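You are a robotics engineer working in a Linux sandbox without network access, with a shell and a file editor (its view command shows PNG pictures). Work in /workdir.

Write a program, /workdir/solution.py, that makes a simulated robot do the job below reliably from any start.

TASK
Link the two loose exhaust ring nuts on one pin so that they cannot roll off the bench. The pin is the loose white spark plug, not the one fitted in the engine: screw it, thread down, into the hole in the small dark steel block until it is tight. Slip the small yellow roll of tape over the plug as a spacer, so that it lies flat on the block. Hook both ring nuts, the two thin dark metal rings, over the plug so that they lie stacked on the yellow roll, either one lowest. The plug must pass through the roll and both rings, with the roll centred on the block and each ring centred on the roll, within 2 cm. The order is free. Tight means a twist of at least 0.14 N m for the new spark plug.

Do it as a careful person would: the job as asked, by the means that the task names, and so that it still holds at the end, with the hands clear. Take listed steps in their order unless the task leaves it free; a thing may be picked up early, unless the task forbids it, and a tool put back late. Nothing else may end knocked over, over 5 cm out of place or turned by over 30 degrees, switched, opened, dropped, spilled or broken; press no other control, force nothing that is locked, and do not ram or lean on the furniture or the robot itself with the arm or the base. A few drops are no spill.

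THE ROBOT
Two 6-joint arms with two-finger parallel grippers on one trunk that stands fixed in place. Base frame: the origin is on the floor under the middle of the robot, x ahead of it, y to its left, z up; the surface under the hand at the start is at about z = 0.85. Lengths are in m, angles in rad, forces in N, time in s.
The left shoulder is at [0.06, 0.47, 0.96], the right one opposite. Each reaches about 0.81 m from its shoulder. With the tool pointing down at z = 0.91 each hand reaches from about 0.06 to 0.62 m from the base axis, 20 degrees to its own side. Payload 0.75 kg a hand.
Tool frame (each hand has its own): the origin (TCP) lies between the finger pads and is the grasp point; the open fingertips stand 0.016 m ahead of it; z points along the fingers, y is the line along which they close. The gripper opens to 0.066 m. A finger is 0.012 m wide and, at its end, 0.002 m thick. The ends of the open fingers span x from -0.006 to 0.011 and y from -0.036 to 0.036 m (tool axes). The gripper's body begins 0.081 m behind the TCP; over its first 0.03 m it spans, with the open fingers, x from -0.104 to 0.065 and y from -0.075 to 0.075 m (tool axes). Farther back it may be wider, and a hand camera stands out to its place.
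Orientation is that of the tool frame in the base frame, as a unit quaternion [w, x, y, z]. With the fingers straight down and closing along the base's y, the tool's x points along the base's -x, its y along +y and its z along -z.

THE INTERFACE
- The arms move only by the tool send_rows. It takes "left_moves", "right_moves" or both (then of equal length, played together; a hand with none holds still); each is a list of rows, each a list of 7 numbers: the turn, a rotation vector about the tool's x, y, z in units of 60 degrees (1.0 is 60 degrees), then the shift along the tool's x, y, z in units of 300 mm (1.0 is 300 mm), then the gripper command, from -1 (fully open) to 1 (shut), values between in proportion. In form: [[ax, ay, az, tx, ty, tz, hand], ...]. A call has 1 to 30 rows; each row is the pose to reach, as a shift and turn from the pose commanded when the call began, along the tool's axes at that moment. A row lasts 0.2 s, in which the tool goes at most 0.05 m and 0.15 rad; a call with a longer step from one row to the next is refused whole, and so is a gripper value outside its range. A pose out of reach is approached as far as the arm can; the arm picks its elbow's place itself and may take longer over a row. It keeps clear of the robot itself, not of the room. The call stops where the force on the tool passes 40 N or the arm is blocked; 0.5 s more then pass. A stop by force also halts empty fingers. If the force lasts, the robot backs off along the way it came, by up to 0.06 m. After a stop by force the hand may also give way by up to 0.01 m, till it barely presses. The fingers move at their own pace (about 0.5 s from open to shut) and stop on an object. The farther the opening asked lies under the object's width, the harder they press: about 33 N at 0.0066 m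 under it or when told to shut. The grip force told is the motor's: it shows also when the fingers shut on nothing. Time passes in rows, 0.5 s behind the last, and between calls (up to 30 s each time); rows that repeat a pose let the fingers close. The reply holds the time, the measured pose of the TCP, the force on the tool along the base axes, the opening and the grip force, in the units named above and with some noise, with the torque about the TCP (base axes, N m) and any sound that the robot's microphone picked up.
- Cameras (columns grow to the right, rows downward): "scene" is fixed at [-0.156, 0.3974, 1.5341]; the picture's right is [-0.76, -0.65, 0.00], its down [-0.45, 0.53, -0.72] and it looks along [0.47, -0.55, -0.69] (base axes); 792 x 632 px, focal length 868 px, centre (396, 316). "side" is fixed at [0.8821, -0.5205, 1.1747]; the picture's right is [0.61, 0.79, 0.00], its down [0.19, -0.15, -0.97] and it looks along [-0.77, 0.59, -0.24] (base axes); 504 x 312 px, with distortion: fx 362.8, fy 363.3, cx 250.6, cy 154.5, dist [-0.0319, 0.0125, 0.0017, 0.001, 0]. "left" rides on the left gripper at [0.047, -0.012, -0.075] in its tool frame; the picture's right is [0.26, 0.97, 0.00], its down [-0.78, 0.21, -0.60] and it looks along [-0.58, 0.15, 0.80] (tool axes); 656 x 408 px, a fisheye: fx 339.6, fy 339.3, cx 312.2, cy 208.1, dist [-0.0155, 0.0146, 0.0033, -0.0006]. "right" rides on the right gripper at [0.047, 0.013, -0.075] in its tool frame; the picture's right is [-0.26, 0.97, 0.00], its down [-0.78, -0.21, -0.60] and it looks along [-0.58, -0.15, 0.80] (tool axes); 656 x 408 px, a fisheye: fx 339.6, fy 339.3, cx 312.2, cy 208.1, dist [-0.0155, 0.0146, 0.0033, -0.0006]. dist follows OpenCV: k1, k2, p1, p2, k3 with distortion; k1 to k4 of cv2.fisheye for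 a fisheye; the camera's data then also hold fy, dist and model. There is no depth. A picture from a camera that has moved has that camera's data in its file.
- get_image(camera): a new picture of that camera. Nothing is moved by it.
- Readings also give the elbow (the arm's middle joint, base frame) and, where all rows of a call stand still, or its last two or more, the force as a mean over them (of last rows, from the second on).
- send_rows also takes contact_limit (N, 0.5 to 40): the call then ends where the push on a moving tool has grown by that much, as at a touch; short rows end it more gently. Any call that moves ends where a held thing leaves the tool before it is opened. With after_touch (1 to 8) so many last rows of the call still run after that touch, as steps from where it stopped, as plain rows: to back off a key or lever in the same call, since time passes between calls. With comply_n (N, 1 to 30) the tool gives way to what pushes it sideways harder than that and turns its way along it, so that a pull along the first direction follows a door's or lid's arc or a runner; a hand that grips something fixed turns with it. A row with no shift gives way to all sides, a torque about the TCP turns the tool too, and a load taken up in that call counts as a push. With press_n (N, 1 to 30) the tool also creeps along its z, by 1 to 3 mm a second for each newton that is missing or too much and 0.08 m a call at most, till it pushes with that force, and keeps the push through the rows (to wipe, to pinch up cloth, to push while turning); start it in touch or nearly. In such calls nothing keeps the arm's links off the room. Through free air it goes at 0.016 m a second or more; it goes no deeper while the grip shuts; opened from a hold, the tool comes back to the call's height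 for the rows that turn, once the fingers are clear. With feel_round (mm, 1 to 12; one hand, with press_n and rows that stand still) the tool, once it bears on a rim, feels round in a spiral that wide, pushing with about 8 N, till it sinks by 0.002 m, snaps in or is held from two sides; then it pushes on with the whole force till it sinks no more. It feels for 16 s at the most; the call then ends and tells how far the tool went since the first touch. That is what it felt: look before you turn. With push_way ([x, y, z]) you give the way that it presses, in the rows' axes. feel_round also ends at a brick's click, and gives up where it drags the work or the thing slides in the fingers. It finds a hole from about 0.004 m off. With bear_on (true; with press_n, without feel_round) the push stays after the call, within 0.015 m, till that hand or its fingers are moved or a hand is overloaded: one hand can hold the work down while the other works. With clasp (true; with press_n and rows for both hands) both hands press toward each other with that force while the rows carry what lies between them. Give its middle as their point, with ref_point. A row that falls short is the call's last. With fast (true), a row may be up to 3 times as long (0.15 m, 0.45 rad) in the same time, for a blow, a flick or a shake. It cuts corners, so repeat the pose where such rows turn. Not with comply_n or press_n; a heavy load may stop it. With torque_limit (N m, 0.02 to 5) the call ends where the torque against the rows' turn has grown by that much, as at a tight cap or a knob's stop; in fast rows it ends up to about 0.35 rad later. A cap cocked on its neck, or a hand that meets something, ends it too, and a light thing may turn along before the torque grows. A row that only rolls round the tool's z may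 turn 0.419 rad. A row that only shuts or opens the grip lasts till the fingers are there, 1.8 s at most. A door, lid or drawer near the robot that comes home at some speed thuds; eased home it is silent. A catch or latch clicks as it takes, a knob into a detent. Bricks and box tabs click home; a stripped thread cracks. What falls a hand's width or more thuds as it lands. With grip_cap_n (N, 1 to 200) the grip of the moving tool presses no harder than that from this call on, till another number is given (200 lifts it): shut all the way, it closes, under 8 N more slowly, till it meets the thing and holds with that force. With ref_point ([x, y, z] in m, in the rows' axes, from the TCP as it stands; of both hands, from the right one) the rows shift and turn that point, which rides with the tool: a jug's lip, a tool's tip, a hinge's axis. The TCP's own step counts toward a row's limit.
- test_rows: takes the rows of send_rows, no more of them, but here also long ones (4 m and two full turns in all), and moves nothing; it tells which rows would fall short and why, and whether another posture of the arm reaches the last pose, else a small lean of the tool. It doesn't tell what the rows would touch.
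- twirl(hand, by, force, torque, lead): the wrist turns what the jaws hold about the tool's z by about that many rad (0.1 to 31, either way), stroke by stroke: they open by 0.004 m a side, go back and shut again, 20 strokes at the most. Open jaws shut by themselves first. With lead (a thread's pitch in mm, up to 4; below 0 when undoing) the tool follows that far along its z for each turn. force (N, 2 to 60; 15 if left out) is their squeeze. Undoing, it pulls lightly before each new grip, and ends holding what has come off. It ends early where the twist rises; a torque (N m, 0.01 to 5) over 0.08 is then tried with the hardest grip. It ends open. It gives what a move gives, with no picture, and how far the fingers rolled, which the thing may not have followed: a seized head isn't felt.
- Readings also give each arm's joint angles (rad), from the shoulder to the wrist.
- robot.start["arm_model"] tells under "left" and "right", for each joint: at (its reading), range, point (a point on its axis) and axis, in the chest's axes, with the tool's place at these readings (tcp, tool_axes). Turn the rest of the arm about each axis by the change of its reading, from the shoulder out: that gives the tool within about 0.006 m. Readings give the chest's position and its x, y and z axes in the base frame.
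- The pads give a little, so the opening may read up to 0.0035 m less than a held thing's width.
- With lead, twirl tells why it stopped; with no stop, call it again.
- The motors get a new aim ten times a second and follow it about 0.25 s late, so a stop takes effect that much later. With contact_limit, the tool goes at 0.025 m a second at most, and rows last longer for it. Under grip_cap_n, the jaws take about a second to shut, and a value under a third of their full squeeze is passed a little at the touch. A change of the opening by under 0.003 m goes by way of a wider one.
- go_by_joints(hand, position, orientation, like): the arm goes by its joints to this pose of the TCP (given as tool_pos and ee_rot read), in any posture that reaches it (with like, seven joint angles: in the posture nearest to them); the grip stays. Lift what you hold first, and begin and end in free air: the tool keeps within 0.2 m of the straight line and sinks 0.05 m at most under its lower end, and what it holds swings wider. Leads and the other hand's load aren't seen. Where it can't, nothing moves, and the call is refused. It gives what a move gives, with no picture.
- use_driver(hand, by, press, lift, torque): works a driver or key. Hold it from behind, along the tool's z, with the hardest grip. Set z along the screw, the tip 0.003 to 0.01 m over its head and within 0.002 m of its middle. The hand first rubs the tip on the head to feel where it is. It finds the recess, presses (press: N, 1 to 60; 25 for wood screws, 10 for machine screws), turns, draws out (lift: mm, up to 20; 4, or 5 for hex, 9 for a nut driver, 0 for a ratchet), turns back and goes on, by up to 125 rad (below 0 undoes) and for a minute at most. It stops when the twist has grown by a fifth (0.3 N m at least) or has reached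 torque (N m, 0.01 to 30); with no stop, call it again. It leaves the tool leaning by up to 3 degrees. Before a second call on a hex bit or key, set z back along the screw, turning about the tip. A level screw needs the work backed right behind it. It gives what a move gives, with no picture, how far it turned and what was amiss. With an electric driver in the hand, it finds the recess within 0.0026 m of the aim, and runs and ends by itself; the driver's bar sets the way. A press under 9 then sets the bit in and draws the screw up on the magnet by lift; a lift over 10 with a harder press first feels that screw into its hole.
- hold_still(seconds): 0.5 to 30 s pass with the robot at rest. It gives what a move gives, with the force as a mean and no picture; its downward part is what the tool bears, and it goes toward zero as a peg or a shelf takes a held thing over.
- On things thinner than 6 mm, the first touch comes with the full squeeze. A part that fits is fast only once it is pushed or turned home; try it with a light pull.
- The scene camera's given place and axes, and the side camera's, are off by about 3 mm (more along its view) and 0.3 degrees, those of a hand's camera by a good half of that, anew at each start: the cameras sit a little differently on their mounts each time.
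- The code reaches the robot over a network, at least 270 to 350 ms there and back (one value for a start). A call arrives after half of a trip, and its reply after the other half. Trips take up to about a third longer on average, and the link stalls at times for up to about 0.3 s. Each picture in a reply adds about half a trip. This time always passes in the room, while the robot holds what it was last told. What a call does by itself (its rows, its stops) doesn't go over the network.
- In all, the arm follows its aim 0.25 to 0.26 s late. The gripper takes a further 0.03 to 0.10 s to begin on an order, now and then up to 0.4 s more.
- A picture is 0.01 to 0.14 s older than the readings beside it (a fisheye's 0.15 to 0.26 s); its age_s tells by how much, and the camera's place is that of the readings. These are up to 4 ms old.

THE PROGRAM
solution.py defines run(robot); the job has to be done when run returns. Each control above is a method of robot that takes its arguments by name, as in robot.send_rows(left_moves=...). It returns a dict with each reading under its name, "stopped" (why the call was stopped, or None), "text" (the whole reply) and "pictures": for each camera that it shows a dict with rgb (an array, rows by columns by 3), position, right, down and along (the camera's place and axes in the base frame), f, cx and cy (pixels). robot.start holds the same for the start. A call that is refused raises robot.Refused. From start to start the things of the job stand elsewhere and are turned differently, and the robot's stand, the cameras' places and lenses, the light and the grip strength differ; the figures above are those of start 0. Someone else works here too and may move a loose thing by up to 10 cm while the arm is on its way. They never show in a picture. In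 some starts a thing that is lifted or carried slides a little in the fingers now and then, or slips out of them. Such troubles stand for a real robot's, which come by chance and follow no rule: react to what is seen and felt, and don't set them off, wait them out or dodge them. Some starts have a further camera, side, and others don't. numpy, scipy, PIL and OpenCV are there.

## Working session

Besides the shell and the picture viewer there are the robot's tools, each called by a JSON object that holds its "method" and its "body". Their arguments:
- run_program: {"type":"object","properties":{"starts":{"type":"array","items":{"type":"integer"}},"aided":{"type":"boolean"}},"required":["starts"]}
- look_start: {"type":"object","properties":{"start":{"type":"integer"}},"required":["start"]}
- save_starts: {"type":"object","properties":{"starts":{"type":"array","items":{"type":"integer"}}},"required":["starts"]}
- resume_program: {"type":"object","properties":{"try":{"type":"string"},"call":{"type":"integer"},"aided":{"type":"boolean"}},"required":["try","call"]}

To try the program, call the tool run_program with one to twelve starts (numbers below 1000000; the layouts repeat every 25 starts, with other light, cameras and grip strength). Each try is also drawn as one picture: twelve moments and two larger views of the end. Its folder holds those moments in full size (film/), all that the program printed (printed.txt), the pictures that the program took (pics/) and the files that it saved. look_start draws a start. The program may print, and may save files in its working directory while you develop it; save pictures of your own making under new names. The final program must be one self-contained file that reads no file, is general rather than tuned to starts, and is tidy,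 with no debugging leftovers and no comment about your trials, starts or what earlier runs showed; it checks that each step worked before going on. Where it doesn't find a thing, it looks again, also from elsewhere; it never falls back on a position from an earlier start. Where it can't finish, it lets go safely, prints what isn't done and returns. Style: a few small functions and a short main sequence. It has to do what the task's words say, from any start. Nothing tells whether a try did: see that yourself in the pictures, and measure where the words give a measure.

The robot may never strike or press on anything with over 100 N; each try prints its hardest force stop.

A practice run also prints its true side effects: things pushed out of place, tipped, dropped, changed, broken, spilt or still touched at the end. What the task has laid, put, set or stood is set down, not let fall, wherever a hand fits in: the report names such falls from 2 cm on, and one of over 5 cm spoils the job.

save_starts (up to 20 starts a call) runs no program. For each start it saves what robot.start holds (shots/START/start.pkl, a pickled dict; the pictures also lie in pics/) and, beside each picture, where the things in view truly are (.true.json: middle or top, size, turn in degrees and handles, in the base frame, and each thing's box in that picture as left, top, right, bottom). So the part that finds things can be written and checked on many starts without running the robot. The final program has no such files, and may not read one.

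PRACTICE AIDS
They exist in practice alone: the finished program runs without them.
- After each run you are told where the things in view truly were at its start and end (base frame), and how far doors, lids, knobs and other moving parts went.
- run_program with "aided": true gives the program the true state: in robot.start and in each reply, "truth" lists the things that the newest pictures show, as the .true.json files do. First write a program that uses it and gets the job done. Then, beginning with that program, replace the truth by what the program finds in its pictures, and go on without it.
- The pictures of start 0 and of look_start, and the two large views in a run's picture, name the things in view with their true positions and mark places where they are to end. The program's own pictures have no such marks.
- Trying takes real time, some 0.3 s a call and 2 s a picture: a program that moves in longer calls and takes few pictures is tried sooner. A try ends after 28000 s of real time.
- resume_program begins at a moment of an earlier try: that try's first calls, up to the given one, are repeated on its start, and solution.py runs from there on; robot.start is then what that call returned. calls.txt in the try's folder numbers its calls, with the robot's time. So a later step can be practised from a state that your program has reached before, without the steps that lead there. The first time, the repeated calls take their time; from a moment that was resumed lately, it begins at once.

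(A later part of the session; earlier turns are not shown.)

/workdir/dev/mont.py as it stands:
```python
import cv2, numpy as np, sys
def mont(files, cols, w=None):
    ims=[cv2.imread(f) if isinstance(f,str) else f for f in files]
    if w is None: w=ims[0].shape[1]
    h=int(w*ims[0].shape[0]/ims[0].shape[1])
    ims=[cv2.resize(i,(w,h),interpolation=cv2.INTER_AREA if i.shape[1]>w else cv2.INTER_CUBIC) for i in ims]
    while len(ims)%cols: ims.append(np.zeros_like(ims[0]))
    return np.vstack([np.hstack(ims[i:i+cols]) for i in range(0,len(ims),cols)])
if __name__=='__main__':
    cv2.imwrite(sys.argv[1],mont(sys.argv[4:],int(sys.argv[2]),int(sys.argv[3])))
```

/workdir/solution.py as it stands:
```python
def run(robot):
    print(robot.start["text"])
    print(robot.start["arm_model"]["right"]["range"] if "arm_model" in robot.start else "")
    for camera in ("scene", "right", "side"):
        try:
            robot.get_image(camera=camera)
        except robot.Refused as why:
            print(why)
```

{"method": "resume_program", "body": {"try": "031_start216", "call": 80}}

```text
start 216: the program ran to its end; ended at 154 s after 3 calls; force stops 0; side effects: none; picture: runs/032_start216/film.png
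truly, at the start (base frame, m): spark plug stand middle [0.421, -0.026, 0.861], turned -129.0 degrees; insulating tape middle [0.426, -0.214, 0.86], turned -66.0 degrees; exhaust ring nut middle [0.289, 0.05, 0.854], turned 11.0 degrees; exhaust ring nut middle [0.295, 0.127, 0.855], turned -99.0 degrees; new spark plug middle [0.34, -0.15, 0.887], turned -90.0 degrees; oil filler cap middle [0.456, 0.228, 1.029], turned -90.0 degrees; drive sprocket middle [0.339, 0.257, 0.929], turned to 0.0 degrees (shut 0.0, open 360.0); black air filter middle [0.396, 0.287, 1.068], turned -91.0 degrees; air box cover middle [0.397, 0.288, 1.079], turned -91.0 degrees; sale page middle [0.424, -0.265, 0.85], its own corners [[0.276, -0.118, 0.85], [0.272, -0.407, 0.854], [0.571, -0.413, 0.85], [0.576, -0.123, 0.85]], 100% lying open; yellow-edged page middle [0.407, 0.189, 0.85], its own corners [[0.29, 0.341, 0.85], [0.274, 0.051, 0.85], [0.523, 0.037, 0.85], [0.54, 0.327, 0.85]], 100% lying open; gear lever middle [0.316, 0.275, 0.865], turned to -0.0 degrees (shut 0.0, open 24.0); moped engine middle [0.425, 0.32, 0.953], turned -90.0 degrees; advert page middle [0.387, 0.29, 0.85], its own corners [[0.246, 0.408, 0.85], [0.239, 0.183, 0.853], [0.528, 0.173, 0.85], [0.536, 0.397, 0.85]], 100% lying open; black saddle middle [0.61, 0.055, 0.986], turned -91.0 degrees; flywheel middle [0.341, 0.369, 0.924], turned to 0.4 degrees (shut 0.0, open 360.0)
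truly, at the end (base frame, m): spark plug stand middle [0.42, -0.027, 0.861], turned -129.0 degrees; insulating tape middle [0.426, -0.214, 0.86], turned -66.0 degrees; exhaust ring nut middle [0.289, 0.05, 0.854], turned 11.0 degrees; exhaust ring nut middle [0.295, 0.127, 0.855], turned -99.0 degrees; new spark plug middle [0.42, -0.026, 0.907], turned -120.0 degrees; taped carton middle [0.589, 0.086, 0.881], turned -91.0 degrees; black saddle middle [0.61, 0.055, 0.986], turned -91.0 degrees; yellow-edged page middle [0.407, 0.189, 0.85], its own corners [[0.29, 0.341, 0.85], [0.274, 0.051, 0.85], [0.523, 0.037, 0.85], [0.54, 0.327, 0.85]], 100% lying open; sale page middle [0.424, -0.265, 0.85], its own corners [[0.276, -0.118, 0.85], [0.272, -0.407, 0.854], [0.571, -0.413, 0.85], [0.576, -0.123, 0.85]], 100% lying open; air box cover middle [0.397, 0.288, 1.079], turned -91.0 degrees; black air filter middle [0.396, 0.287, 1.068], turned -91.0 degrees; oil filler cap middle [0.456, 0.228, 1.029], turned -90.0 degrees; yellow latch middle [0.665, -0.154, 0.93], turned to -0.0 degrees (shut 0.0, open 80.0); drive sprocket middle [0.339, 0.257, 0.929], turned to 0.0 degrees (shut 0.0, open 360.0); flywheel middle [0.341, 0.369, 0.924], turned to 0.4 degrees (shut 0.0, open 360.0); left red clip middle [0.671, -0.199, 0.954], turned to -0.0 degrees (shut 0.0, open 80.0)
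truly, parts that move: drive sprocket turns from 0 (shut) to 360 (open) degrees: 0 at the start, 0 to 0 on the way, 0 at the end; gear lever turns from 0 (shut) to 24 (open) degrees: -0 at the start, -0 to -0 on the way, -0 at the end; flywheel turns from 0 (shut) to 360 (open) degrees: 0.4 at the start, 0.4 to 0.4 on the way, 0.4 at the end; brake arm turns from 0 (shut) to 25 (open) degrees: -0 at the start, -0 to -0 on the way, -0 at the end; right red clip turns from 0 (shut) to 80 (open) degrees: -0 at the start, -0 to -0 on the way, -0 at the end; left red clip turns from 0 (shut) to 80 (open) degrees: -0 at the start, -0 to -0 on the way, -0 at the end; yellow latch turns from 0 (shut) to 80 (open) degrees: -0 at the start, -0 to -0 on the way, -0 at the end
t: 152.8
left_tool_pos: [0.1591, 0.3633, 1.1626]
left_ee_rot: [0.002, 0.004, 1.0, -0.009]
left_wrist_force: [0.2, -0.6, 0.6]
left_wrist_torque: [0.01, -0.01, -0.02]
left_finger_gap: 0.066
left_grasp_force: 0.0
left_joint angles: [0.808, -0.634, 0.0, 1.773, 0.012, 1.988, 0.803]
left_elbow: [-0.0301, 0.5638, 1.237]
right_tool_pos: [0.4206, -0.031, 0.9534]
right_ee_rot: [-0.022, -0.357, 0.934, 0.013]
right_wrist_force: [8.0, 10.8, 2.0]
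right_wrist_torque: [-0.19, 0.27, 0.08]
right_finger_gap: 0.0396
right_grasp_force: 0.1
right_joint angles: [0.867, 0.986, 0.0, 0.325, 0.047, 1.855, 0.148]
right_elbow: [0.243, -0.2541, 1.076]
right joints allow a turn about the tool's z of: [0.0, 0.0]
chest position: [-0.0001, -0.0001, 0.9599]
chest axes: [[1.0, 0.0, 0.0], [0.0, 1.0, 0.0], [0.0, 0.0, 1.0]]
[[-3.05433, 3.05433], [-1.81514, 1.22173], [0.0, 0.0], [0.03491, 3.10669], [-3.05433, 3.05433], [-1.8326, 2.19911], [-3.05433, 3.05433]]
```

```bash
cd /workdir && ls runs/032_start216/pics && P=runs/032_start216/pics; python3 dev/mont.py dev/s216b.png 2 900 $(ls $P/*scene.png | tail -1) $(ls $P/*right.png | tail -1) $(ls $P/*side.png | tail -1)
```

```text
100_scene.json
100_scene.png
101_right.json
101_right.png
102_side.json
102_side.png
```

View /workdir/dev/s216b.png

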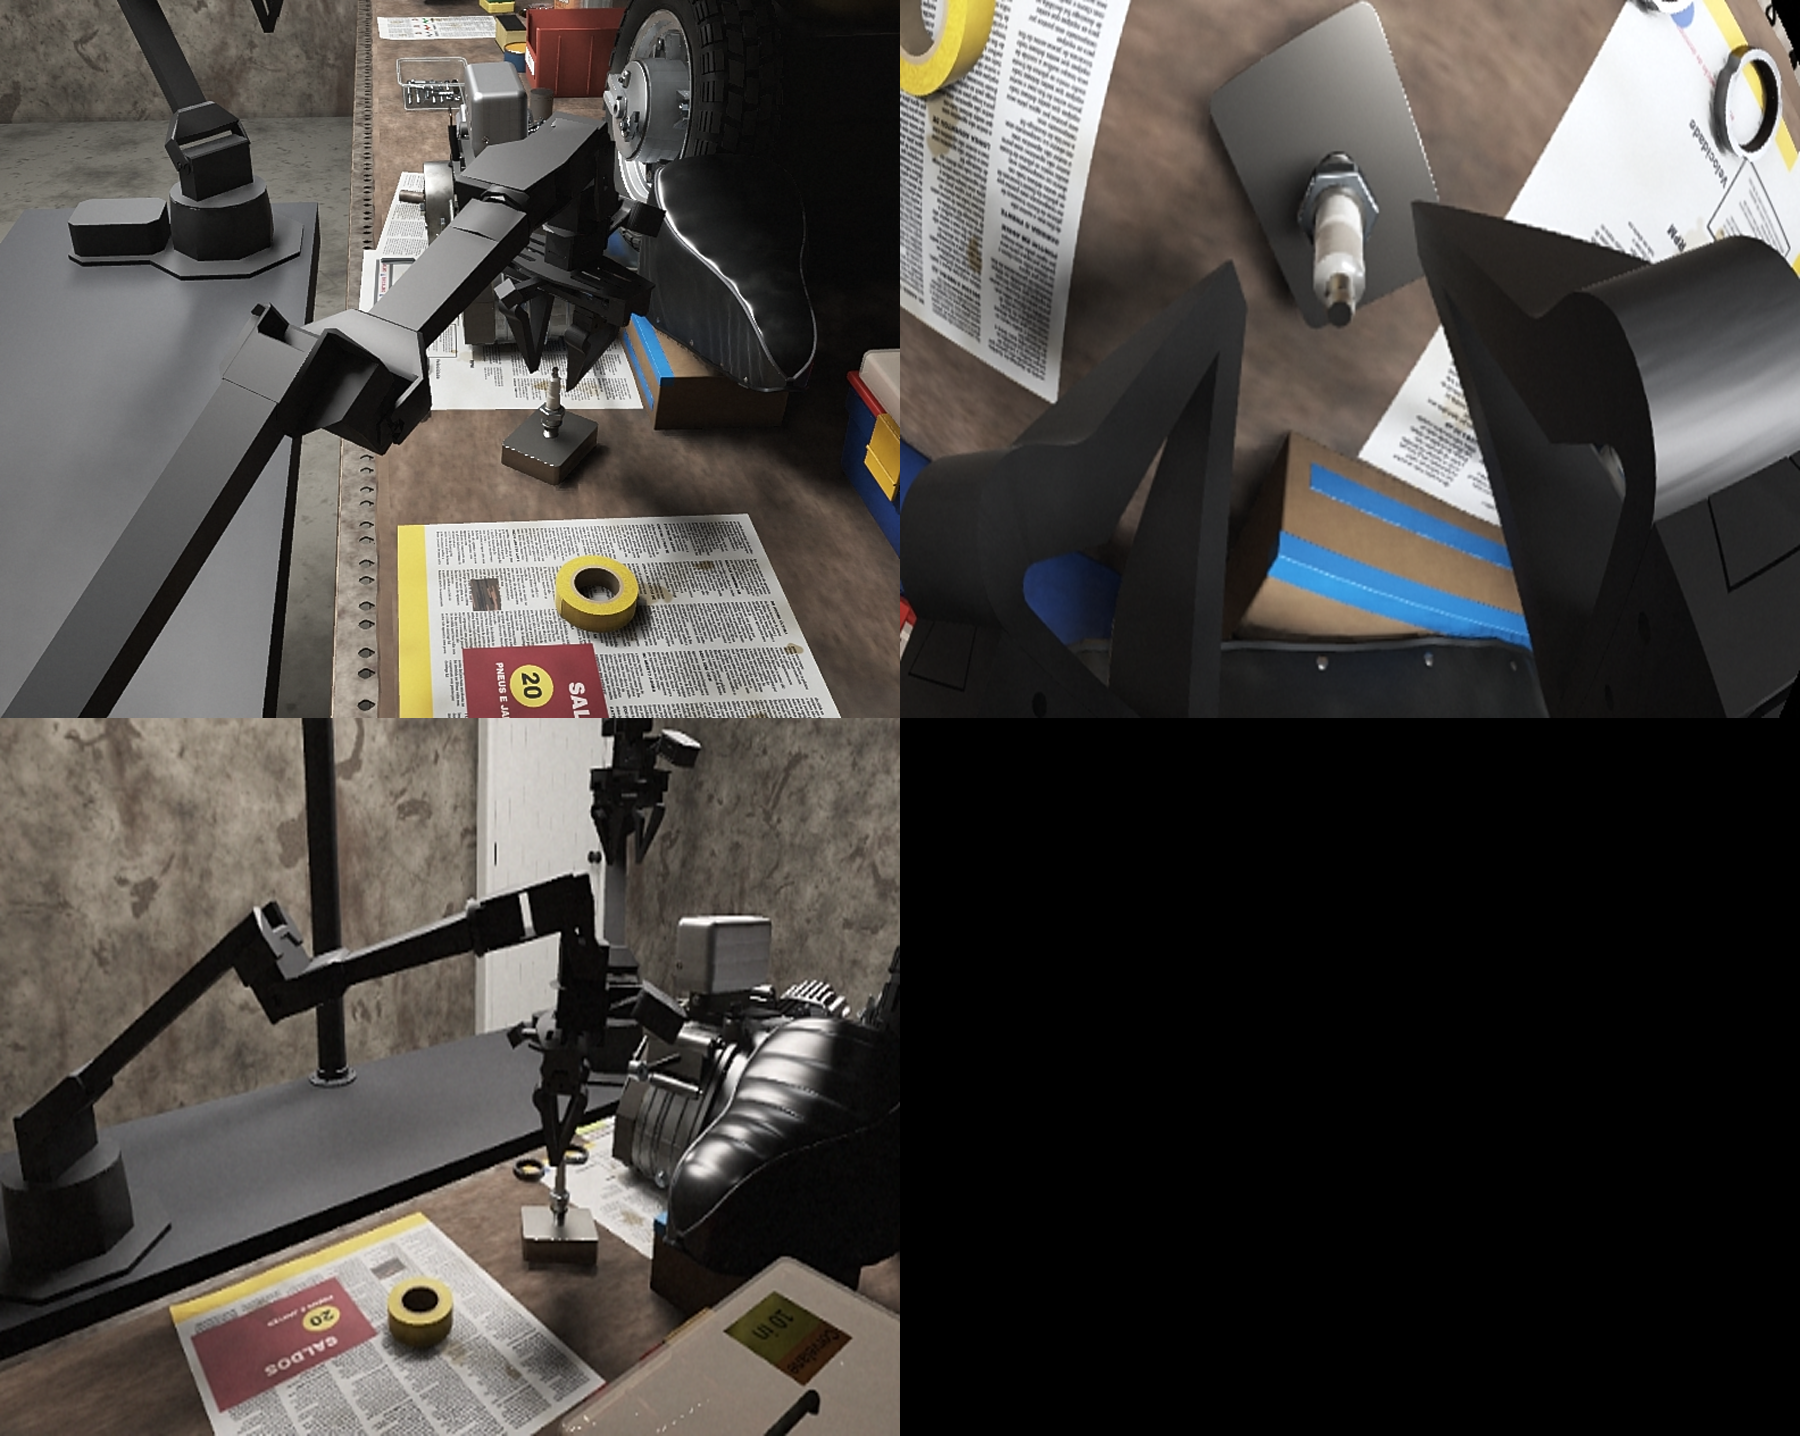

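```bash
cd /workdir && cp dev/final_v27.py solution.py && cmp solution.py runs/031_start213/solution.py && echo restored; ls runs | sed 's/.*start//' | sort -n | uniq | tr '\n' ' '; echo; ls shots 2>/dev/null | sort -n | tr '\n' ' '
```

```text
restored
0 3 6 9 11 12 14 17 20 28 51 52 54 55 58 60 63 65 66 68 69 71 72 73 74 82 100 101 102 103 104 105 106 107 108 109 110 111 112 113 114 115 116 117 118 119 120 121 122 123 124 129 133 135 141 144 146 213 214 215 216 217 218 219 220 221 222 223 224 
0 1 2 3 4 5 6 7 8 9 10 11 12 13 14 15 16 17 18 19 20 21 22 23 24 25 26 27 28 29 30 31 32 33 34 35 36 37 38 39 
```

{"method": "run_program", "body": {"starts": [300,301,302,303,304,305,306,307,308,309,310,311]}}

```text
start 300: the program ran to its end; ended at 1033 s after 462 calls; force stops 0; side effects: none; picture: runs/033_start300/film.png
truly, at the start (base frame, m): spark plug stand middle [0.428, -0.013, 0.861], turned 177.0 degrees; insulating tape middle [0.445, -0.203, 0.86], turned -161.0 degrees; exhaust ring nut middle [0.328, 0.097, 0.855], turned 167.0 degrees; exhaust ring nut middle [0.316, 0.14, 0.855], turned 142.0 degrees; oil filler cap middle [0.456, 0.228, 1.029], turned -90.0 degrees; drive sprocket middle [0.339, 0.257, 0.929], turned to 0.0 degrees (shut 0.0, open 360.0); black air filter middle [0.396, 0.287, 1.068], turned -91.0 degrees; air box cover middle [0.397, 0.288, 1.079], turned -91.0 degrees; new spark plug middle [0.34, -0.15, 0.887], turned -90.0 degrees; yellow-edged page middle [0.407, 0.189, 0.85], its own corners [[0.29, 0.341, 0.85], [0.274, 0.052, 0.85], [0.523, 0.037, 0.85], [0.54, 0.327, 0.85]], 100% lying open; gear lever middle [0.316, 0.275, 0.865], turned to -0.0 degrees (shut 0.0, open 24.0); moped engine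 middle [0.425, 0.32, 0.953], turned -90.0 degrees; advert page middle [0.387, 0.29, 0.85], its own corners [[0.246, 0.408, 0.85], [0.239, 0.183, 0.853], [0.528, 0.173, 0.85], [0.536, 0.397, 0.85]], 100% lying open; flywheel middle [0.341, 0.369, 0.924], turned to 0.4 degrees (shut 0.0, open 360.0); black saddle middle [0.607, 0.055, 0.986], turned -90.0 degrees; sale page middle [0.424, -0.265, 0.85], its own corners [[0.276, -0.118, 0.85], [0.272, -0.407, 0.854], [0.571, -0.413, 0.85], [0.576, -0.123, 0.85]], 100% lying open
truly, at the end (base frame, m): spark plug stand middle [0.435, -0.008, 0.861], turned 130.0 degrees; insulating tape middle [0.437, -0.007, 0.881], turned -154.0 degrees; exhaust ring nut middle [0.437, -0.004, 0.895], turned 156.0 degrees; exhaust ring nut middle [0.437, -0.006, 0.904], turned 126.0 degrees; air box cover middle [0.397, 0.288, 1.079], turned -91.0 degrees; black air filter middle [0.395, 0.287, 1.068], turned -91.0 degrees; flywheel middle [0.341, 0.369, 0.924], turned to 0.4 degrees (shut 0.0, open 360.0); drive sprocket middle [0.339, 0.257, 0.929], turned to 0.0 degrees (shut 0.0, open 360.0); gear lever middle [0.316, 0.275, 0.865], turned to -0.0 degrees (shut 0.0, open 24.0); oil filler cap middle [0.456, 0.228, 1.029], turned -90.0 degrees; moped engine middle [0.425, 0.32, 0.953], turned -90.0 degrees; sale page middle [0.425, -0.265, 0.85], its own corners [[0.276, -0.12, 0.85], [0.275, -0.409, 0.854], [0.575, -0.41, 0.85], [0.576, -0.12, 0.85]], 100% lying open; advert page middle [0.387, 0.29, 0.85], its own corners [[0.246, 0.408, 0.85], [0.238, 0.183, 0.853], [0.528, 0.173, 0.85], [0.536, 0.397, 0.85]], 100% lying open; rusty footrest bar middle [0.382, 0.527, 0.859], turned -90.0 degrees; brake arm middle [0.562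, 0.344, 1.033], turned to -0.0 degrees (shut 0.0, open 25.0); yellow-edged page middle [0.406, 0.189, 0.85], its own corners [[0.29, 0.342, 0.85], [0.273, 0.052, 0.85], [0.523, 0.037, 0.85], [0.54, 0.327, 0.85]], 100% lying open
truly, parts that move: drive sprocket turns from 0 (shut) to 360 (open) degrees: 0 at the start, 0 to 0 on the way, 0 at the end; gear lever turns from 0 (shut) to 24 (open) degrees: -0 at the start, -0 to -0 on the way, -0 at the end; flywheel turns from 0 (shut) to 360 (open) degrees: 0.4 at the start, 0.4 to 0.4 on the way, 0.4 at the end; brake arm turns from 0 (shut) to 25 (open) degrees: -0 at the start, -0 to -0 on the way, -0 at the end; right red clip turns from 0 (shut) to 80 (open) degrees: -0 at the start, -0 to -0 on the way, -0 at the end; left red clip turns from 0 (shut) to 80 (open) degrees: -0 at the start, -0 to -0 on the way, -0 at the end; yellow latch turns from 0 (shut) to 80 (open) degrees: -0 at the start, -0 to -0 on the way, -0 at the end; tool box lid turns from 0 (shut) to 100 (open) degrees: -0 at the start, -0 to -0 on the way, -0 at the end
Setback: the fingers have missed the plug's flats
Done.

start 301: the program ran to its end; ended at 658 s after 292 calls; force stops 0; side effects: none; picture: runs/033_start301/film.png
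truly, at the start (base frame, m): spark plug stand middle [0.302, 0.045, 0.861], turned 17.0 degrees; insulating tape middle [0.453, -0.11, 0.86], turned 93.0 degrees; exhaust ring nut middle [0.328, 0.197, 0.855], turned 167.0 degrees; exhaust ring nut middle [0.316, 0.24, 0.855], turned 142.0 degrees; new spark plug middle [0.34, -0.05, 0.887], turned -90.0 degrees; air box cover middle [0.397, 0.388, 1.079], turned -91.0 degrees; black air filter middle [0.396, 0.387, 1.068], turned -91.0 degrees; oil filler cap middle [0.456, 0.328, 1.029], turned -90.0 degrees; drive sprocket middle [0.339, 0.357, 0.929], turned to 0.0 degrees (shut 0.0, open 360.0); sale page middle [0.424, -0.165, 0.85], its own corners [[0.276, -0.018, 0.85], [0.272, -0.307, 0.854], [0.571, -0.313, 0.85], [0.576, -0.023, 0.85]], 100% lying open; gear lever middle [0.316, 0.375, 0.865], turned to -0.0 degrees (shut 0.0, open 24.0); moped engine middle [0.425, 0.42, 0.953], turned -90.0 degrees; yellow-edged page middle [0.407, 0.289, 0.85], its own corners [[0.29, 0.441, 0.85], [0.274, 0.152, 0.85], [0.523, 0.137, 0.85], [0.54, 0.427, 0.85]], 100% lying open; flywheel middle [0.341, 0.469, 0.924], turned to 0.4 degrees (shut 0.0, open 360.0); advert page middle [0.387, 0.39, 0.85], its own corners [[0.246, 0.508, 0.85], [0.239, 0.283, 0.853], [0.528, 0.273, 0.85], [0.536, 0.497, 0.85]], 100% lying open; black saddle middle [0.607, 0.155, 0.986], turned -90.0 degrees
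truly, at the end (base frame, m): spark plug stand middle [0.303, 0.046, 0.861], turned 14.0 degrees; insulating tape middle [0.303, 0.046, 0.881], turned 151.0 degrees; exhaust ring nut middle [0.302, 0.046, 0.895], turned 55.0 degrees; exhaust ring nut middle [0.301, 0.045, 0.904], turned 56.0 degrees; air box cover middle [0.396, 0.388, 1.079], turned -91.0 degrees; drive sprocket middle [0.339, 0.357, 0.929], turned to 0.0 degrees (shut 0.0, open 360.0); flywheel middle [0.341, 0.469, 0.924], turned to 0.4 degrees (shut 0.0, open 360.0); oil filler cap middle [0.456, 0.328, 1.029], turned -90.0 degrees; gear lever middle [0.316, 0.375, 0.865], turned to -0.0 degrees (shut 0.0, open 24.0); moped engine middle [0.425, 0.42, 0.953], turned -90.0 degrees; advert page middle [0.387, 0.39, 0.85], its own corners [[0.247, 0.508, 0.85], [0.238, 0.283, 0.853], [0.528, 0.272, 0.85], [0.536, 0.497, 0.85]], 100% lying open; yellow-edged page middle [0.406, 0.29, 0.853], its own corners [[0.292, 0.442, 0.85], [0.274, 0.153, 0.854], [0.515, 0.149, 0.885], [0.541, 0.424, 0.85]], 100% lying open; sale page middle [0.424, -0.165, 0.85], its own corners [[0.276, -0.017, 0.85], [0.271, -0.307, 0.854], [0.571, -0.313, 0.85], [0.576, -0.023, 0.85]], 100% lying open; brake arm middle [0.562, 0.444, 1.033], turned to -0.0 degrees (shut 0.0, open 25.0); new spark plug middle [0.303, 0.046, 0.894], turned -101.0 degrees
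truly, parts that move: drive sprocket turns from 0 (shut) to 360 (open) degrees: 0 at the start, 0 to 0 on the way, 0 at the end; gear lever turns from 0 (shut) to 24 (open) degrees: -0 at the start, -0 to -0 on the way, -0 at the end; flywheel turns from 0 (shut) to 360 (open) degrees: 0.4 at the start, 0.4 to 0.4 on the way, 0.4 at the end; brake arm turns from 0 (shut) to 25 (open) degrees: -0 at the start, -0 to -0 on the way, -0 at the end; yellow latch turns from 0 (shut) to 80 (open) degrees: -0 at the start, -0 to -0 on the way, -0 at the end; left red clip turns from 0 (shut) to 80 (open) degrees: -0 at the start, -0 to -0 on the way, -0 at the end; right red clip turns from 0 (shut) to 80 (open) degrees: -0 at the start, -0 to -0 on the way, -0 at the end; tool box lid turns from 0 (shut) to 100 (open) degrees: -0 at the start, -0 to -0 on the way, -0 at the end
Done.

start 302: the program ran to its end; ended at 615 s after 292 calls; force stops 0; side effects: none; picture: runs/033_start302/film.png
truly, at the start (base frame, m): spark plug stand middle [0.346, -0.046, 0.861], turned 75.0 degrees; insulating tape middle [0.511, -0.258, 0.86], turned -134.0 degrees; exhaust ring nut middle [0.34, 0.064, 0.855], turned 106.0 degrees; exhaust ring nut middle [0.366, 0.14, 0.855], turned 142.0 degrees; new spark plug middle [0.39, -0.15, 0.887], turned -90.0 degrees; drive sprocket middle [0.389, 0.257, 0.929], turned to 0.0 degrees (shut 0.0, open 360.0); black air filter middle [0.446, 0.287, 1.068], turned -91.0 degrees; air box cover middle [0.447, 0.288, 1.079], turned -91.0 degrees; oil filler cap middle [0.506, 0.228, 1.029], turned -90.0 degrees; sale page middle [0.474, -0.265, 0.85], its own corners [[0.326, -0.118, 0.85], [0.322, -0.407,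 0.854], [0.621, -0.413, 0.85], [0.626, -0.123, 0.85]], 100% lying open; yellow-edged page middle [0.457, 0.189, 0.85], its own corners [[0.34, 0.341, 0.85], [0.324, 0.052, 0.85], [0.573, 0.037, 0.85], [0.59, 0.327, 0.85]], 100% lying open; gear lever middle [0.366, 0.275, 0.865], turned to -0.0 degrees (shut 0.0, open 24.0); moped engine middle [0.475, 0.32, 0.953], turned -90.0 degrees; advert page middle [0.437, 0.29, 0.85], its own corners [[0.296, 0.408, 0.85], [0.289, 0.183, 0.853], [0.578, 0.173, 0.85], [0.586, 0.397, 0.85]], 100% lying open; flywheel middle [0.391, 0.369, 0.924], turned to 0.4 degrees (shut 0.0, open 360.0); black saddle middle [0.664, 0.055, 0.986], turned -91.0 degrees
truly, at the end (base frame, m): spark plug stand middle [0.345, -0.046, 0.861], turned 71.0 degrees; insulating tape middle [0.345, -0.046, 0.881], turned -104.0 degrees; exhaust ring nut middle [0.344, -0.045, 0.895], turned 75.0 degrees; exhaust ring nut middle [0.344, -0.046, 0.904], turned 151.0 degrees; air box cover middle [0.447, 0.288, 1.079], turned -91.0 degrees; black air filter middle [0.446, 0.287, 1.068], turned -91.0 degrees; drive sprocket middle [0.389, 0.257, 0.929], turned to 0.0 degrees (shut 0.0, open 360.0); gear lever middle [0.366, 0.275, 0.865], turned to -0.0 degrees (shut 0.0, open 24.0); moped engine middle [0.475, 0.32, 0.953], turned -90.0 degrees; oil filler cap middle [0.506, 0.228, 1.029], turned -90.0 degrees; sale page middle [0.474, -0.265, 0.85], its own corners [[0.326, -0.118, 0.85], [0.322, -0.407, 0.854], [0.621, -0.413, 0.85], [0.626, -0.123, 0.85]], 100% lying open; advert page middle [0.437, 0.29, 0.85], its own corners [[0.296, 0.408, 0.85], [0.289, 0.183, 0.853], [0.578, 0.173, 0.85], [0.586, 0.397, 0.85]], 100% lying open; new spark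 plug middle [0.345, -0.046, 0.894], turned -60.0 degrees
truly, parts that move: drive sprocket turns from 0 (shut) to 360 (open) degrees: 0 at the start, 0 to 0 on the way, 0 at the end; gear lever turns from 0 (shut) to 24 (open) degrees: -0 at the start, -0 to -0 on the way, -0 at the end; flywheel turns from 0 (shut) to 360 (open) degrees: 0.4 at the start, 0.4 to 0.4 on the way, 0.4 at the end; brake arm turns from 0 (shut) to 25 (open) degrees: -0 at the start, -0 to -0 on the way, -0 at the end; yellow latch turns from 0 (shut) to 80 (open) degrees: -0 at the start, -0 to -0 on the way, -0 at the end; left red clip turns from 0 (shut) to 80 (open) degrees: -0 at the start, -0 to -0 on the way, -0 at the end; right red clip turns from 0 (shut) to 80 (open) degrees: -0 at the start, -0 to -0 on the way, -0 at the end; tool box lid turns from 0 (shut) to 100 (open) degrees: -0 at the start, -0 to -0 on the way, -0 at the end
Done.

start 303: the program ran to its end; ended at 622 s after 301 calls; force stops 0; side effects: none; picture: runs/033_start303/film.png
truly, at the start (base frame, m): spark plug stand middle [0.335, -0.14, 0.861], turned 48.0 degrees; insulating tape middle [0.527, -0.27, 0.86], turned 101.0 degrees; exhaust ring nut middle [0.279, -0.037, 0.854], turned -70.0 degrees; exhaust ring nut middle [0.316, 0.04, 0.855], turned 142.0 degrees; new spark plug middle [0.34, -0.25, 0.887], turned -90.0 degrees; black air filter middle [0.396, 0.187, 1.068], turned -91.0 degrees; air box cover middle [0.397, 0.188, 1.079], turned -91.0 degrees; oil filler cap middle [0.456, 0.128, 1.029], turned -90.0 degrees; drive sprocket middle [0.339, 0.157, 0.929], turned to 0.0 degrees (shut 0.0, open 360.0); yellow-edged page middle [0.407, 0.089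, 0.85], its own corners [[0.29, 0.241, 0.85], [0.274, -0.048, 0.85], [0.523, -0.063, 0.85], [0.54, 0.227, 0.85]], 100% lying open; gear lever middle [0.316, 0.175, 0.865], turned to -0.0 degrees (shut 0.0, open 24.0); sale page middle [0.424, -0.365, 0.85], its own corners [[0.276, -0.218, 0.85], [0.272, -0.507, 0.854], [0.571, -0.513, 0.85], [0.576, -0.223, 0.85]], 100% lying open; moped engine middle [0.425, 0.22, 0.953], turned -90.0 degrees; flywheel middle [0.341, 0.269, 0.924], turned to 0.4 degrees (shut 0.0, open 360.0); advert page middle [0.387, 0.19, 0.85], its own corners [[0.246, 0.308, 0.85], [0.239, 0.083, 0.853], [0.528, 0.073, 0.85], [0.536, 0.297, 0.85]], 100% lying open; black saddle middle [0.611, -0.045, 0.986], turned -91.0 degrees
truly, at the end (base frame, m): spark plug stand middle [0.336, -0.142, 0.861], turned 32.0 degrees; insulating tape middle [0.337, -0.142, 0.881], turned 99.0 degrees; exhaust ring nut middle [0.336, -0.142, 0.895], turned -145.0 degrees; exhaust ring nut middle [0.335, -0.141, 0.904], turned 169.0 degrees; air box cover middle [0.397, 0.188, 1.079], turned -91.0 degrees; black air filter middle [0.396, 0.187, 1.068], turned -91.0 degrees; flywheel middle [0.341, 0.269, 0.924], turned to 0.4 degrees (shut 0.0, open 360.0); sale page middle [0.424, -0.365, 0.85], its own corners [[0.276, -0.218, 0.85], [0.272, -0.507, 0.854], [0.571, -0.513, 0.85], [0.576, -0.223, 0.85]], 100% lying open; drive sprocket middle [0.339, 0.157, 0.929], turned to 0.0 degrees (shut 0.0, open 360.0); new spark plug middle [0.336, -0.142, 0.894], turned -103.0 degrees; moped engine middle [0.425, 0.22, 0.953], turned -90.0 degrees; rusty footrest bar middle [0.382, 0.427, 0.859], turned -90.0 degrees; gear lever middle [0.316, 0.175, 0.865],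 turned to -0.0 degrees (shut 0.0, open 24.0); oil filler cap middle [0.456, 0.128, 1.029], turned -90.0 degrees; advert page middle [0.387, 0.19, 0.85], its own corners [[0.246, 0.308, 0.85], [0.239, 0.083, 0.853], [0.528, 0.073, 0.85], [0.536, 0.297, 0.85]], 100% lying open; headline page middle [0.463, 0.396, 0.85], its own corners [[0.303, 0.568, 0.852], [0.258, 0.282, 0.851], [0.623, 0.224, 0.85], [0.668, 0.51, 0.854]], 100% lying open
truly, parts that move: drive sprocket turns from 0 (shut) to 360 (open) degrees: 0 at the start, 0 to 0 on the way, 0 at the end; gear lever turns from 0 (shut) to 24 (open) degrees: -0 at the start, -0 to -0 on the way, -0 at the end; flywheel turns from 0 (shut) to 360 (open) degrees: 0.4 at the start, 0.4 to 0.4 on the way, 0.4 at the end; brake arm turns from 0 (shut) to 25 (open) degrees: -0 at the start, -0 to -0 on the way, -0 at the end; left red clip turns from 0 (shut) to 80 (open) degrees: -0 at the start, -0 to -0 on the way, -0 at the end; right red clip turns from 0 (shut) to 80 (open) degrees: -0 at the start, -0 to -0 on the way, -0 at the end; yellow latch turns from 0 (shut) to 80 (open) degrees: -0 at the start, -0 to -0 on the way, -0 at the end; clear organiser cover turns from 0 (shut) to 85 (open) degrees: -0 at the start, -0 to -0 on the way, -0 at the end
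Done.

start 304: the program ran to its end; ended at 639 s after 291 calls; force stops 0; side effects: none; picture: runs/033_start304/film.png
truly, at the start (base frame, m): spark plug stand middle [0.343, -0.132, 0.861], turned 26.0 degrees; insulating tape middle [0.534, -0.261, 0.86], turned -91.0 degrees; exhaust ring nut middle [0.286, -0.033, 0.855], turned -167.0 degrees; exhaust ring nut middle [0.316, 0.04, 0.855], turned 142.0 degrees; air box cover middle [0.397, 0.188, 1.079], turned -91.0 degrees; black air filter middle [0.396, 0.187, 1.068], turned -91.0 degrees; oil filler cap middle [0.456, 0.128, 1.029], turned -90.0 degrees; drive sprocket middle [0.339, 0.157, 0.929], turned to 0.0 degrees (shut 0.0, open 360.0); new spark plug middle [0.34, -0.25, 0.887], turned -90.0 degrees; gear lever middle [0.316, 0.175, 0.865], turned to -0.0 degrees (shut 0.0, open 24.0); yellow-edged page middle [0.407, 0.089, 0.85], its own corners [[0.29, 0.241, 0.85], [0.274, -0.048, 0.85], [0.523, -0.063, 0.85], [0.54, 0.227, 0.85]], 100% lying open; moped engine middle [0.425, 0.22, 0.953], turned -90.0 degrees; flywheel middle [0.341, 0.269, 0.924], turned to 0.4 degrees (shut 0.0, open 360.0); advert page middle [0.387, 0.19, 0.85], its own corners [[0.246, 0.308, 0.85], [0.239, 0.083, 0.853], [0.528, 0.073, 0.85], [0.536, 0.297, 0.85]], 100% lying open; sale page middle [0.424, -0.365, 0.85], its own corners [[0.276, -0.218, 0.85], [0.272, -0.507, 0.854], [0.571, -0.513, 0.85], [0.576, -0.223, 0.85]], 100% lying open; black saddle middle [0.608, -0.045, 0.986], turned -90.0 degrees
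truly, at the end (base frame, m): spark plug stand middle [0.339, -0.139, 0.861], turned 24.0 degrees; insulating tape middle [0.34, -0.139, 0.881], turned -95.0 degrees; exhaust ring nut middle [0.338, -0.139, 0.895], turned -146.0 degrees; exhaust ring nut middle [0.339, -0.141, 0.904], turned 176.0 degrees; air box cover middle [0.397, 0.188, 1.079], turned -91.0 degrees; black air filter middle [0.396, 0.187, 1.068], turned -91.0 degrees; flywheel middle [0.341, 0.269, 0.924], turned to 0.4 degrees (shut 0.0, open 360.0); sale page middle [0.424, -0.365, 0.85], its own corners [[0.276, -0.218, 0.85], [0.272, -0.507, 0.854], [0.571, -0.513, 0.85], [0.576, -0.223, 0.85]], 100% lying open; drive sprocket middle [0.339, 0.157, 0.929], turned to 0.0 degrees (shut 0.0, open 360.0); moped engine middle [0.425, 0.22, 0.953], turned -90.0 degrees; new spark plug middle [0.339, -0.139, 0.894], turned -88.0 degrees; gear lever middle [0.316, 0.175, 0.865], turned to -0.0 degrees (shut 0.0, open 24.0); rusty footrest bar middle [0.382, 0.427, 0.859], turned -90.0 degrees; oil filler cap middle [0.456, 0.128, 1.029], turned -90.0 degrees; advert page middle [0.387, 0.19, 0.85], its own corners [[0.246, 0.308, 0.85], [0.239, 0.083, 0.853], [0.528, 0.073, 0.85], [0.536, 0.297, 0.85]], 100% lying open; brake arm middle [0.562, 0.244, 1.033], turned to -0.0 degrees (shut 0.0, open 25.0)
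truly, parts that move: drive sprocket turns from 0 (shut) to 360 (open) degrees: 0 at the start, 0 to 0 on the way, 0 at the end; gear lever turns from 0 (shut) to 24 (open) degrees: -0 at the start, -0 to -0 on the way, -0 at the end; flywheel turns from 0 (shut) to 360 (open) degrees: 0.4 at the start, 0.4 to 0.4 on the way, 0.4 at the end; brake arm turns from 0 (shut) to 25 (open) degrees: -0 at the start, -0 to -0 on the way, -0 at the end; left red clip turns from 0 (shut) to 80 (open) degrees: -0 at the start, -0 to -0 on the way, -0 at the end; right red clip turns from 0 (shut) to 80 (open) degrees: -0 at the start, -0 to -0 on the way, -0 at the end; yellow latch turns from 0 (shut) to 80 (open) degrees: -0 at the start, -0 to -0 on the way, -0 at the end; clear organiser cover turns from 0 (shut) to 85 (open) degrees: -0 at the start, -0 to -0 on the way, -0 at the end
Done.

start 305: the program ran to its end; ended at 750 s after 357 calls; force stops 0; side effects: none; picture: runs/033_start305/film.png
truly, at the start (base frame, m): spark plug stand middle [0.292, -0.032, 0.861], turned -164.0 degrees; insulating tape middle [0.434, -0.145, 0.86], turned -42.0 degrees; exhaust ring nut middle [0.28, 0.069, 0.854], turned -23.0 degrees; exhaust ring nut middle [0.316, 0.14, 0.855], turned 142.0 degrees; new spark plug middle [0.34, -0.15, 0.887], turned -90.0 degrees; drive sprocket middle [0.339, 0.257, 0.929], turned to 0.0 degrees (shut 0.0, open 360.0); black air filter middle [0.396, 0.287, 1.068], turned -91.0 degrees; air box cover middle [0.397, 0.288, 1.079], turned -91.0 degrees; oil filler cap middle [0.456, 0.228, 1.029], turned -90.0 degrees; yellow-edged page middle [0.407, 0.189, 0.85], its own corners [[0.29, 0.341, 0.85], [0.274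, 0.052, 0.85], [0.523, 0.037, 0.85], [0.54, 0.327, 0.85]], 100% lying open; gear lever middle [0.316, 0.275, 0.865], turned to -0.0 degrees (shut 0.0, open 24.0); moped engine middle [0.425, 0.32, 0.953], turned -90.0 degrees; sale page middle [0.424, -0.265, 0.85], its own corners [[0.276, -0.118, 0.85], [0.272, -0.407, 0.854], [0.571, -0.413, 0.85], [0.576, -0.123, 0.85]], 100% lying open; advert page middle [0.387, 0.29, 0.85], its own corners [[0.246, 0.408, 0.85], [0.239, 0.183, 0.853], [0.528, 0.173, 0.85], [0.536, 0.397, 0.85]], 100% lying open; flywheel middle [0.341, 0.369, 0.924], turned to 0.4 degrees (shut 0.0, open 360.0); black saddle middle [0.611, 0.055, 0.986], turned -91.0 degrees
truly, at the end (base frame, m): spark plug stand middle [0.291, -0.034, 0.861], turned -178.0 degrees; insulating tape middle [0.293, -0.034, 0.881], turned -17.0 degrees; exhaust ring nut middle [0.291, -0.034, 0.895], turned -57.0 degrees; exhaust ring nut middle [0.291, -0.034, 0.904], turned 147.0 degrees; air box cover middle [0.397, 0.288, 1.079], turned -91.0 degrees; black air filter middle [0.396, 0.287, 1.068], turned -91.0 degrees; flywheel middle [0.341, 0.369, 0.924], turned to 0.4 degrees (shut 0.0, open 360.0); drive sprocket middle [0.339, 0.257, 0.929], turned to 0.0 degrees (shut 0.0, open 360.0); gear lever middle [0.316, 0.275, 0.865], turned to -0.0 degrees (shut 0.0, open 24.0); moped engine middle [0.425, 0.32, 0.953], turned -90.0 degrees; oil filler cap middle [0.456, 0.228, 1.029], turned -90.0 degrees; sale page middle [0.424, -0.265, 0.85], its own corners [[0.276, -0.118, 0.85], [0.272, -0.407, 0.854], [0.571, -0.413, 0.85], [0.576, -0.123, 0.85]], 100% lying open; advert page middle [0.387, 0.29, 0.85], its own corners [[0.246, 0.408, 0.85], [0.239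, 0.183, 0.853], [0.528, 0.173, 0.85], [0.536, 0.397, 0.85]], 100% lying open; brake arm middle [0.562, 0.344, 1.033], turned to -0.0 degrees (shut 0.0, open 25.0); yellow-edged page middle [0.407, 0.189, 0.85], its own corners [[0.29, 0.341, 0.85], [0.274, 0.051, 0.85], [0.523, 0.037, 0.85], [0.54, 0.327, 0.85]], 100% lying open; new spark plug middle [0.291, -0.034, 0.894], turned -78.0 degrees
truly, parts that move: drive sprocket turns from 0 (shut) to 360 (open) degrees: 0 at the start, 0 to 0 on the way, 0 at the end; gear lever turns from 0 (shut) to 24 (open) degrees: -0 at the start, -0 to -0 on the way, -0 at the end; flywheel turns from 0 (shut) to 360 (open) degrees: 0.4 at the start, 0.4 to 0.4 on the way, 0.4 at the end; brake arm turns from 0 (shut) to 25 (open) degrees: -0 at the start, -0 to -0 on the way, -0 at the end; right red clip turns from 0 (shut) to 80 (open) degrees: -0 at the start, -0 to -0 on the way, -0 at the end; left red clip turns from 0 (shut) to 80 (open) degrees: -0 at the start, -0 to -0 on the way, -0 at the end; yellow latch turns from 0 (shut) to 80 (open) degrees: -0 at the start, -0 to -0 on the way, -0 at the end; tool box lid turns from 0 (shut) to 100 (open) degrees: -0 at the start, -0 to -0 on the way, -0 at the end
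Setback: the plug has slipped in the fingers
Done.

start 306: the program ran to its end; ended at 613 s after 294 calls; force stops 0; side effects: none; picture: runs/033_start306/film.png
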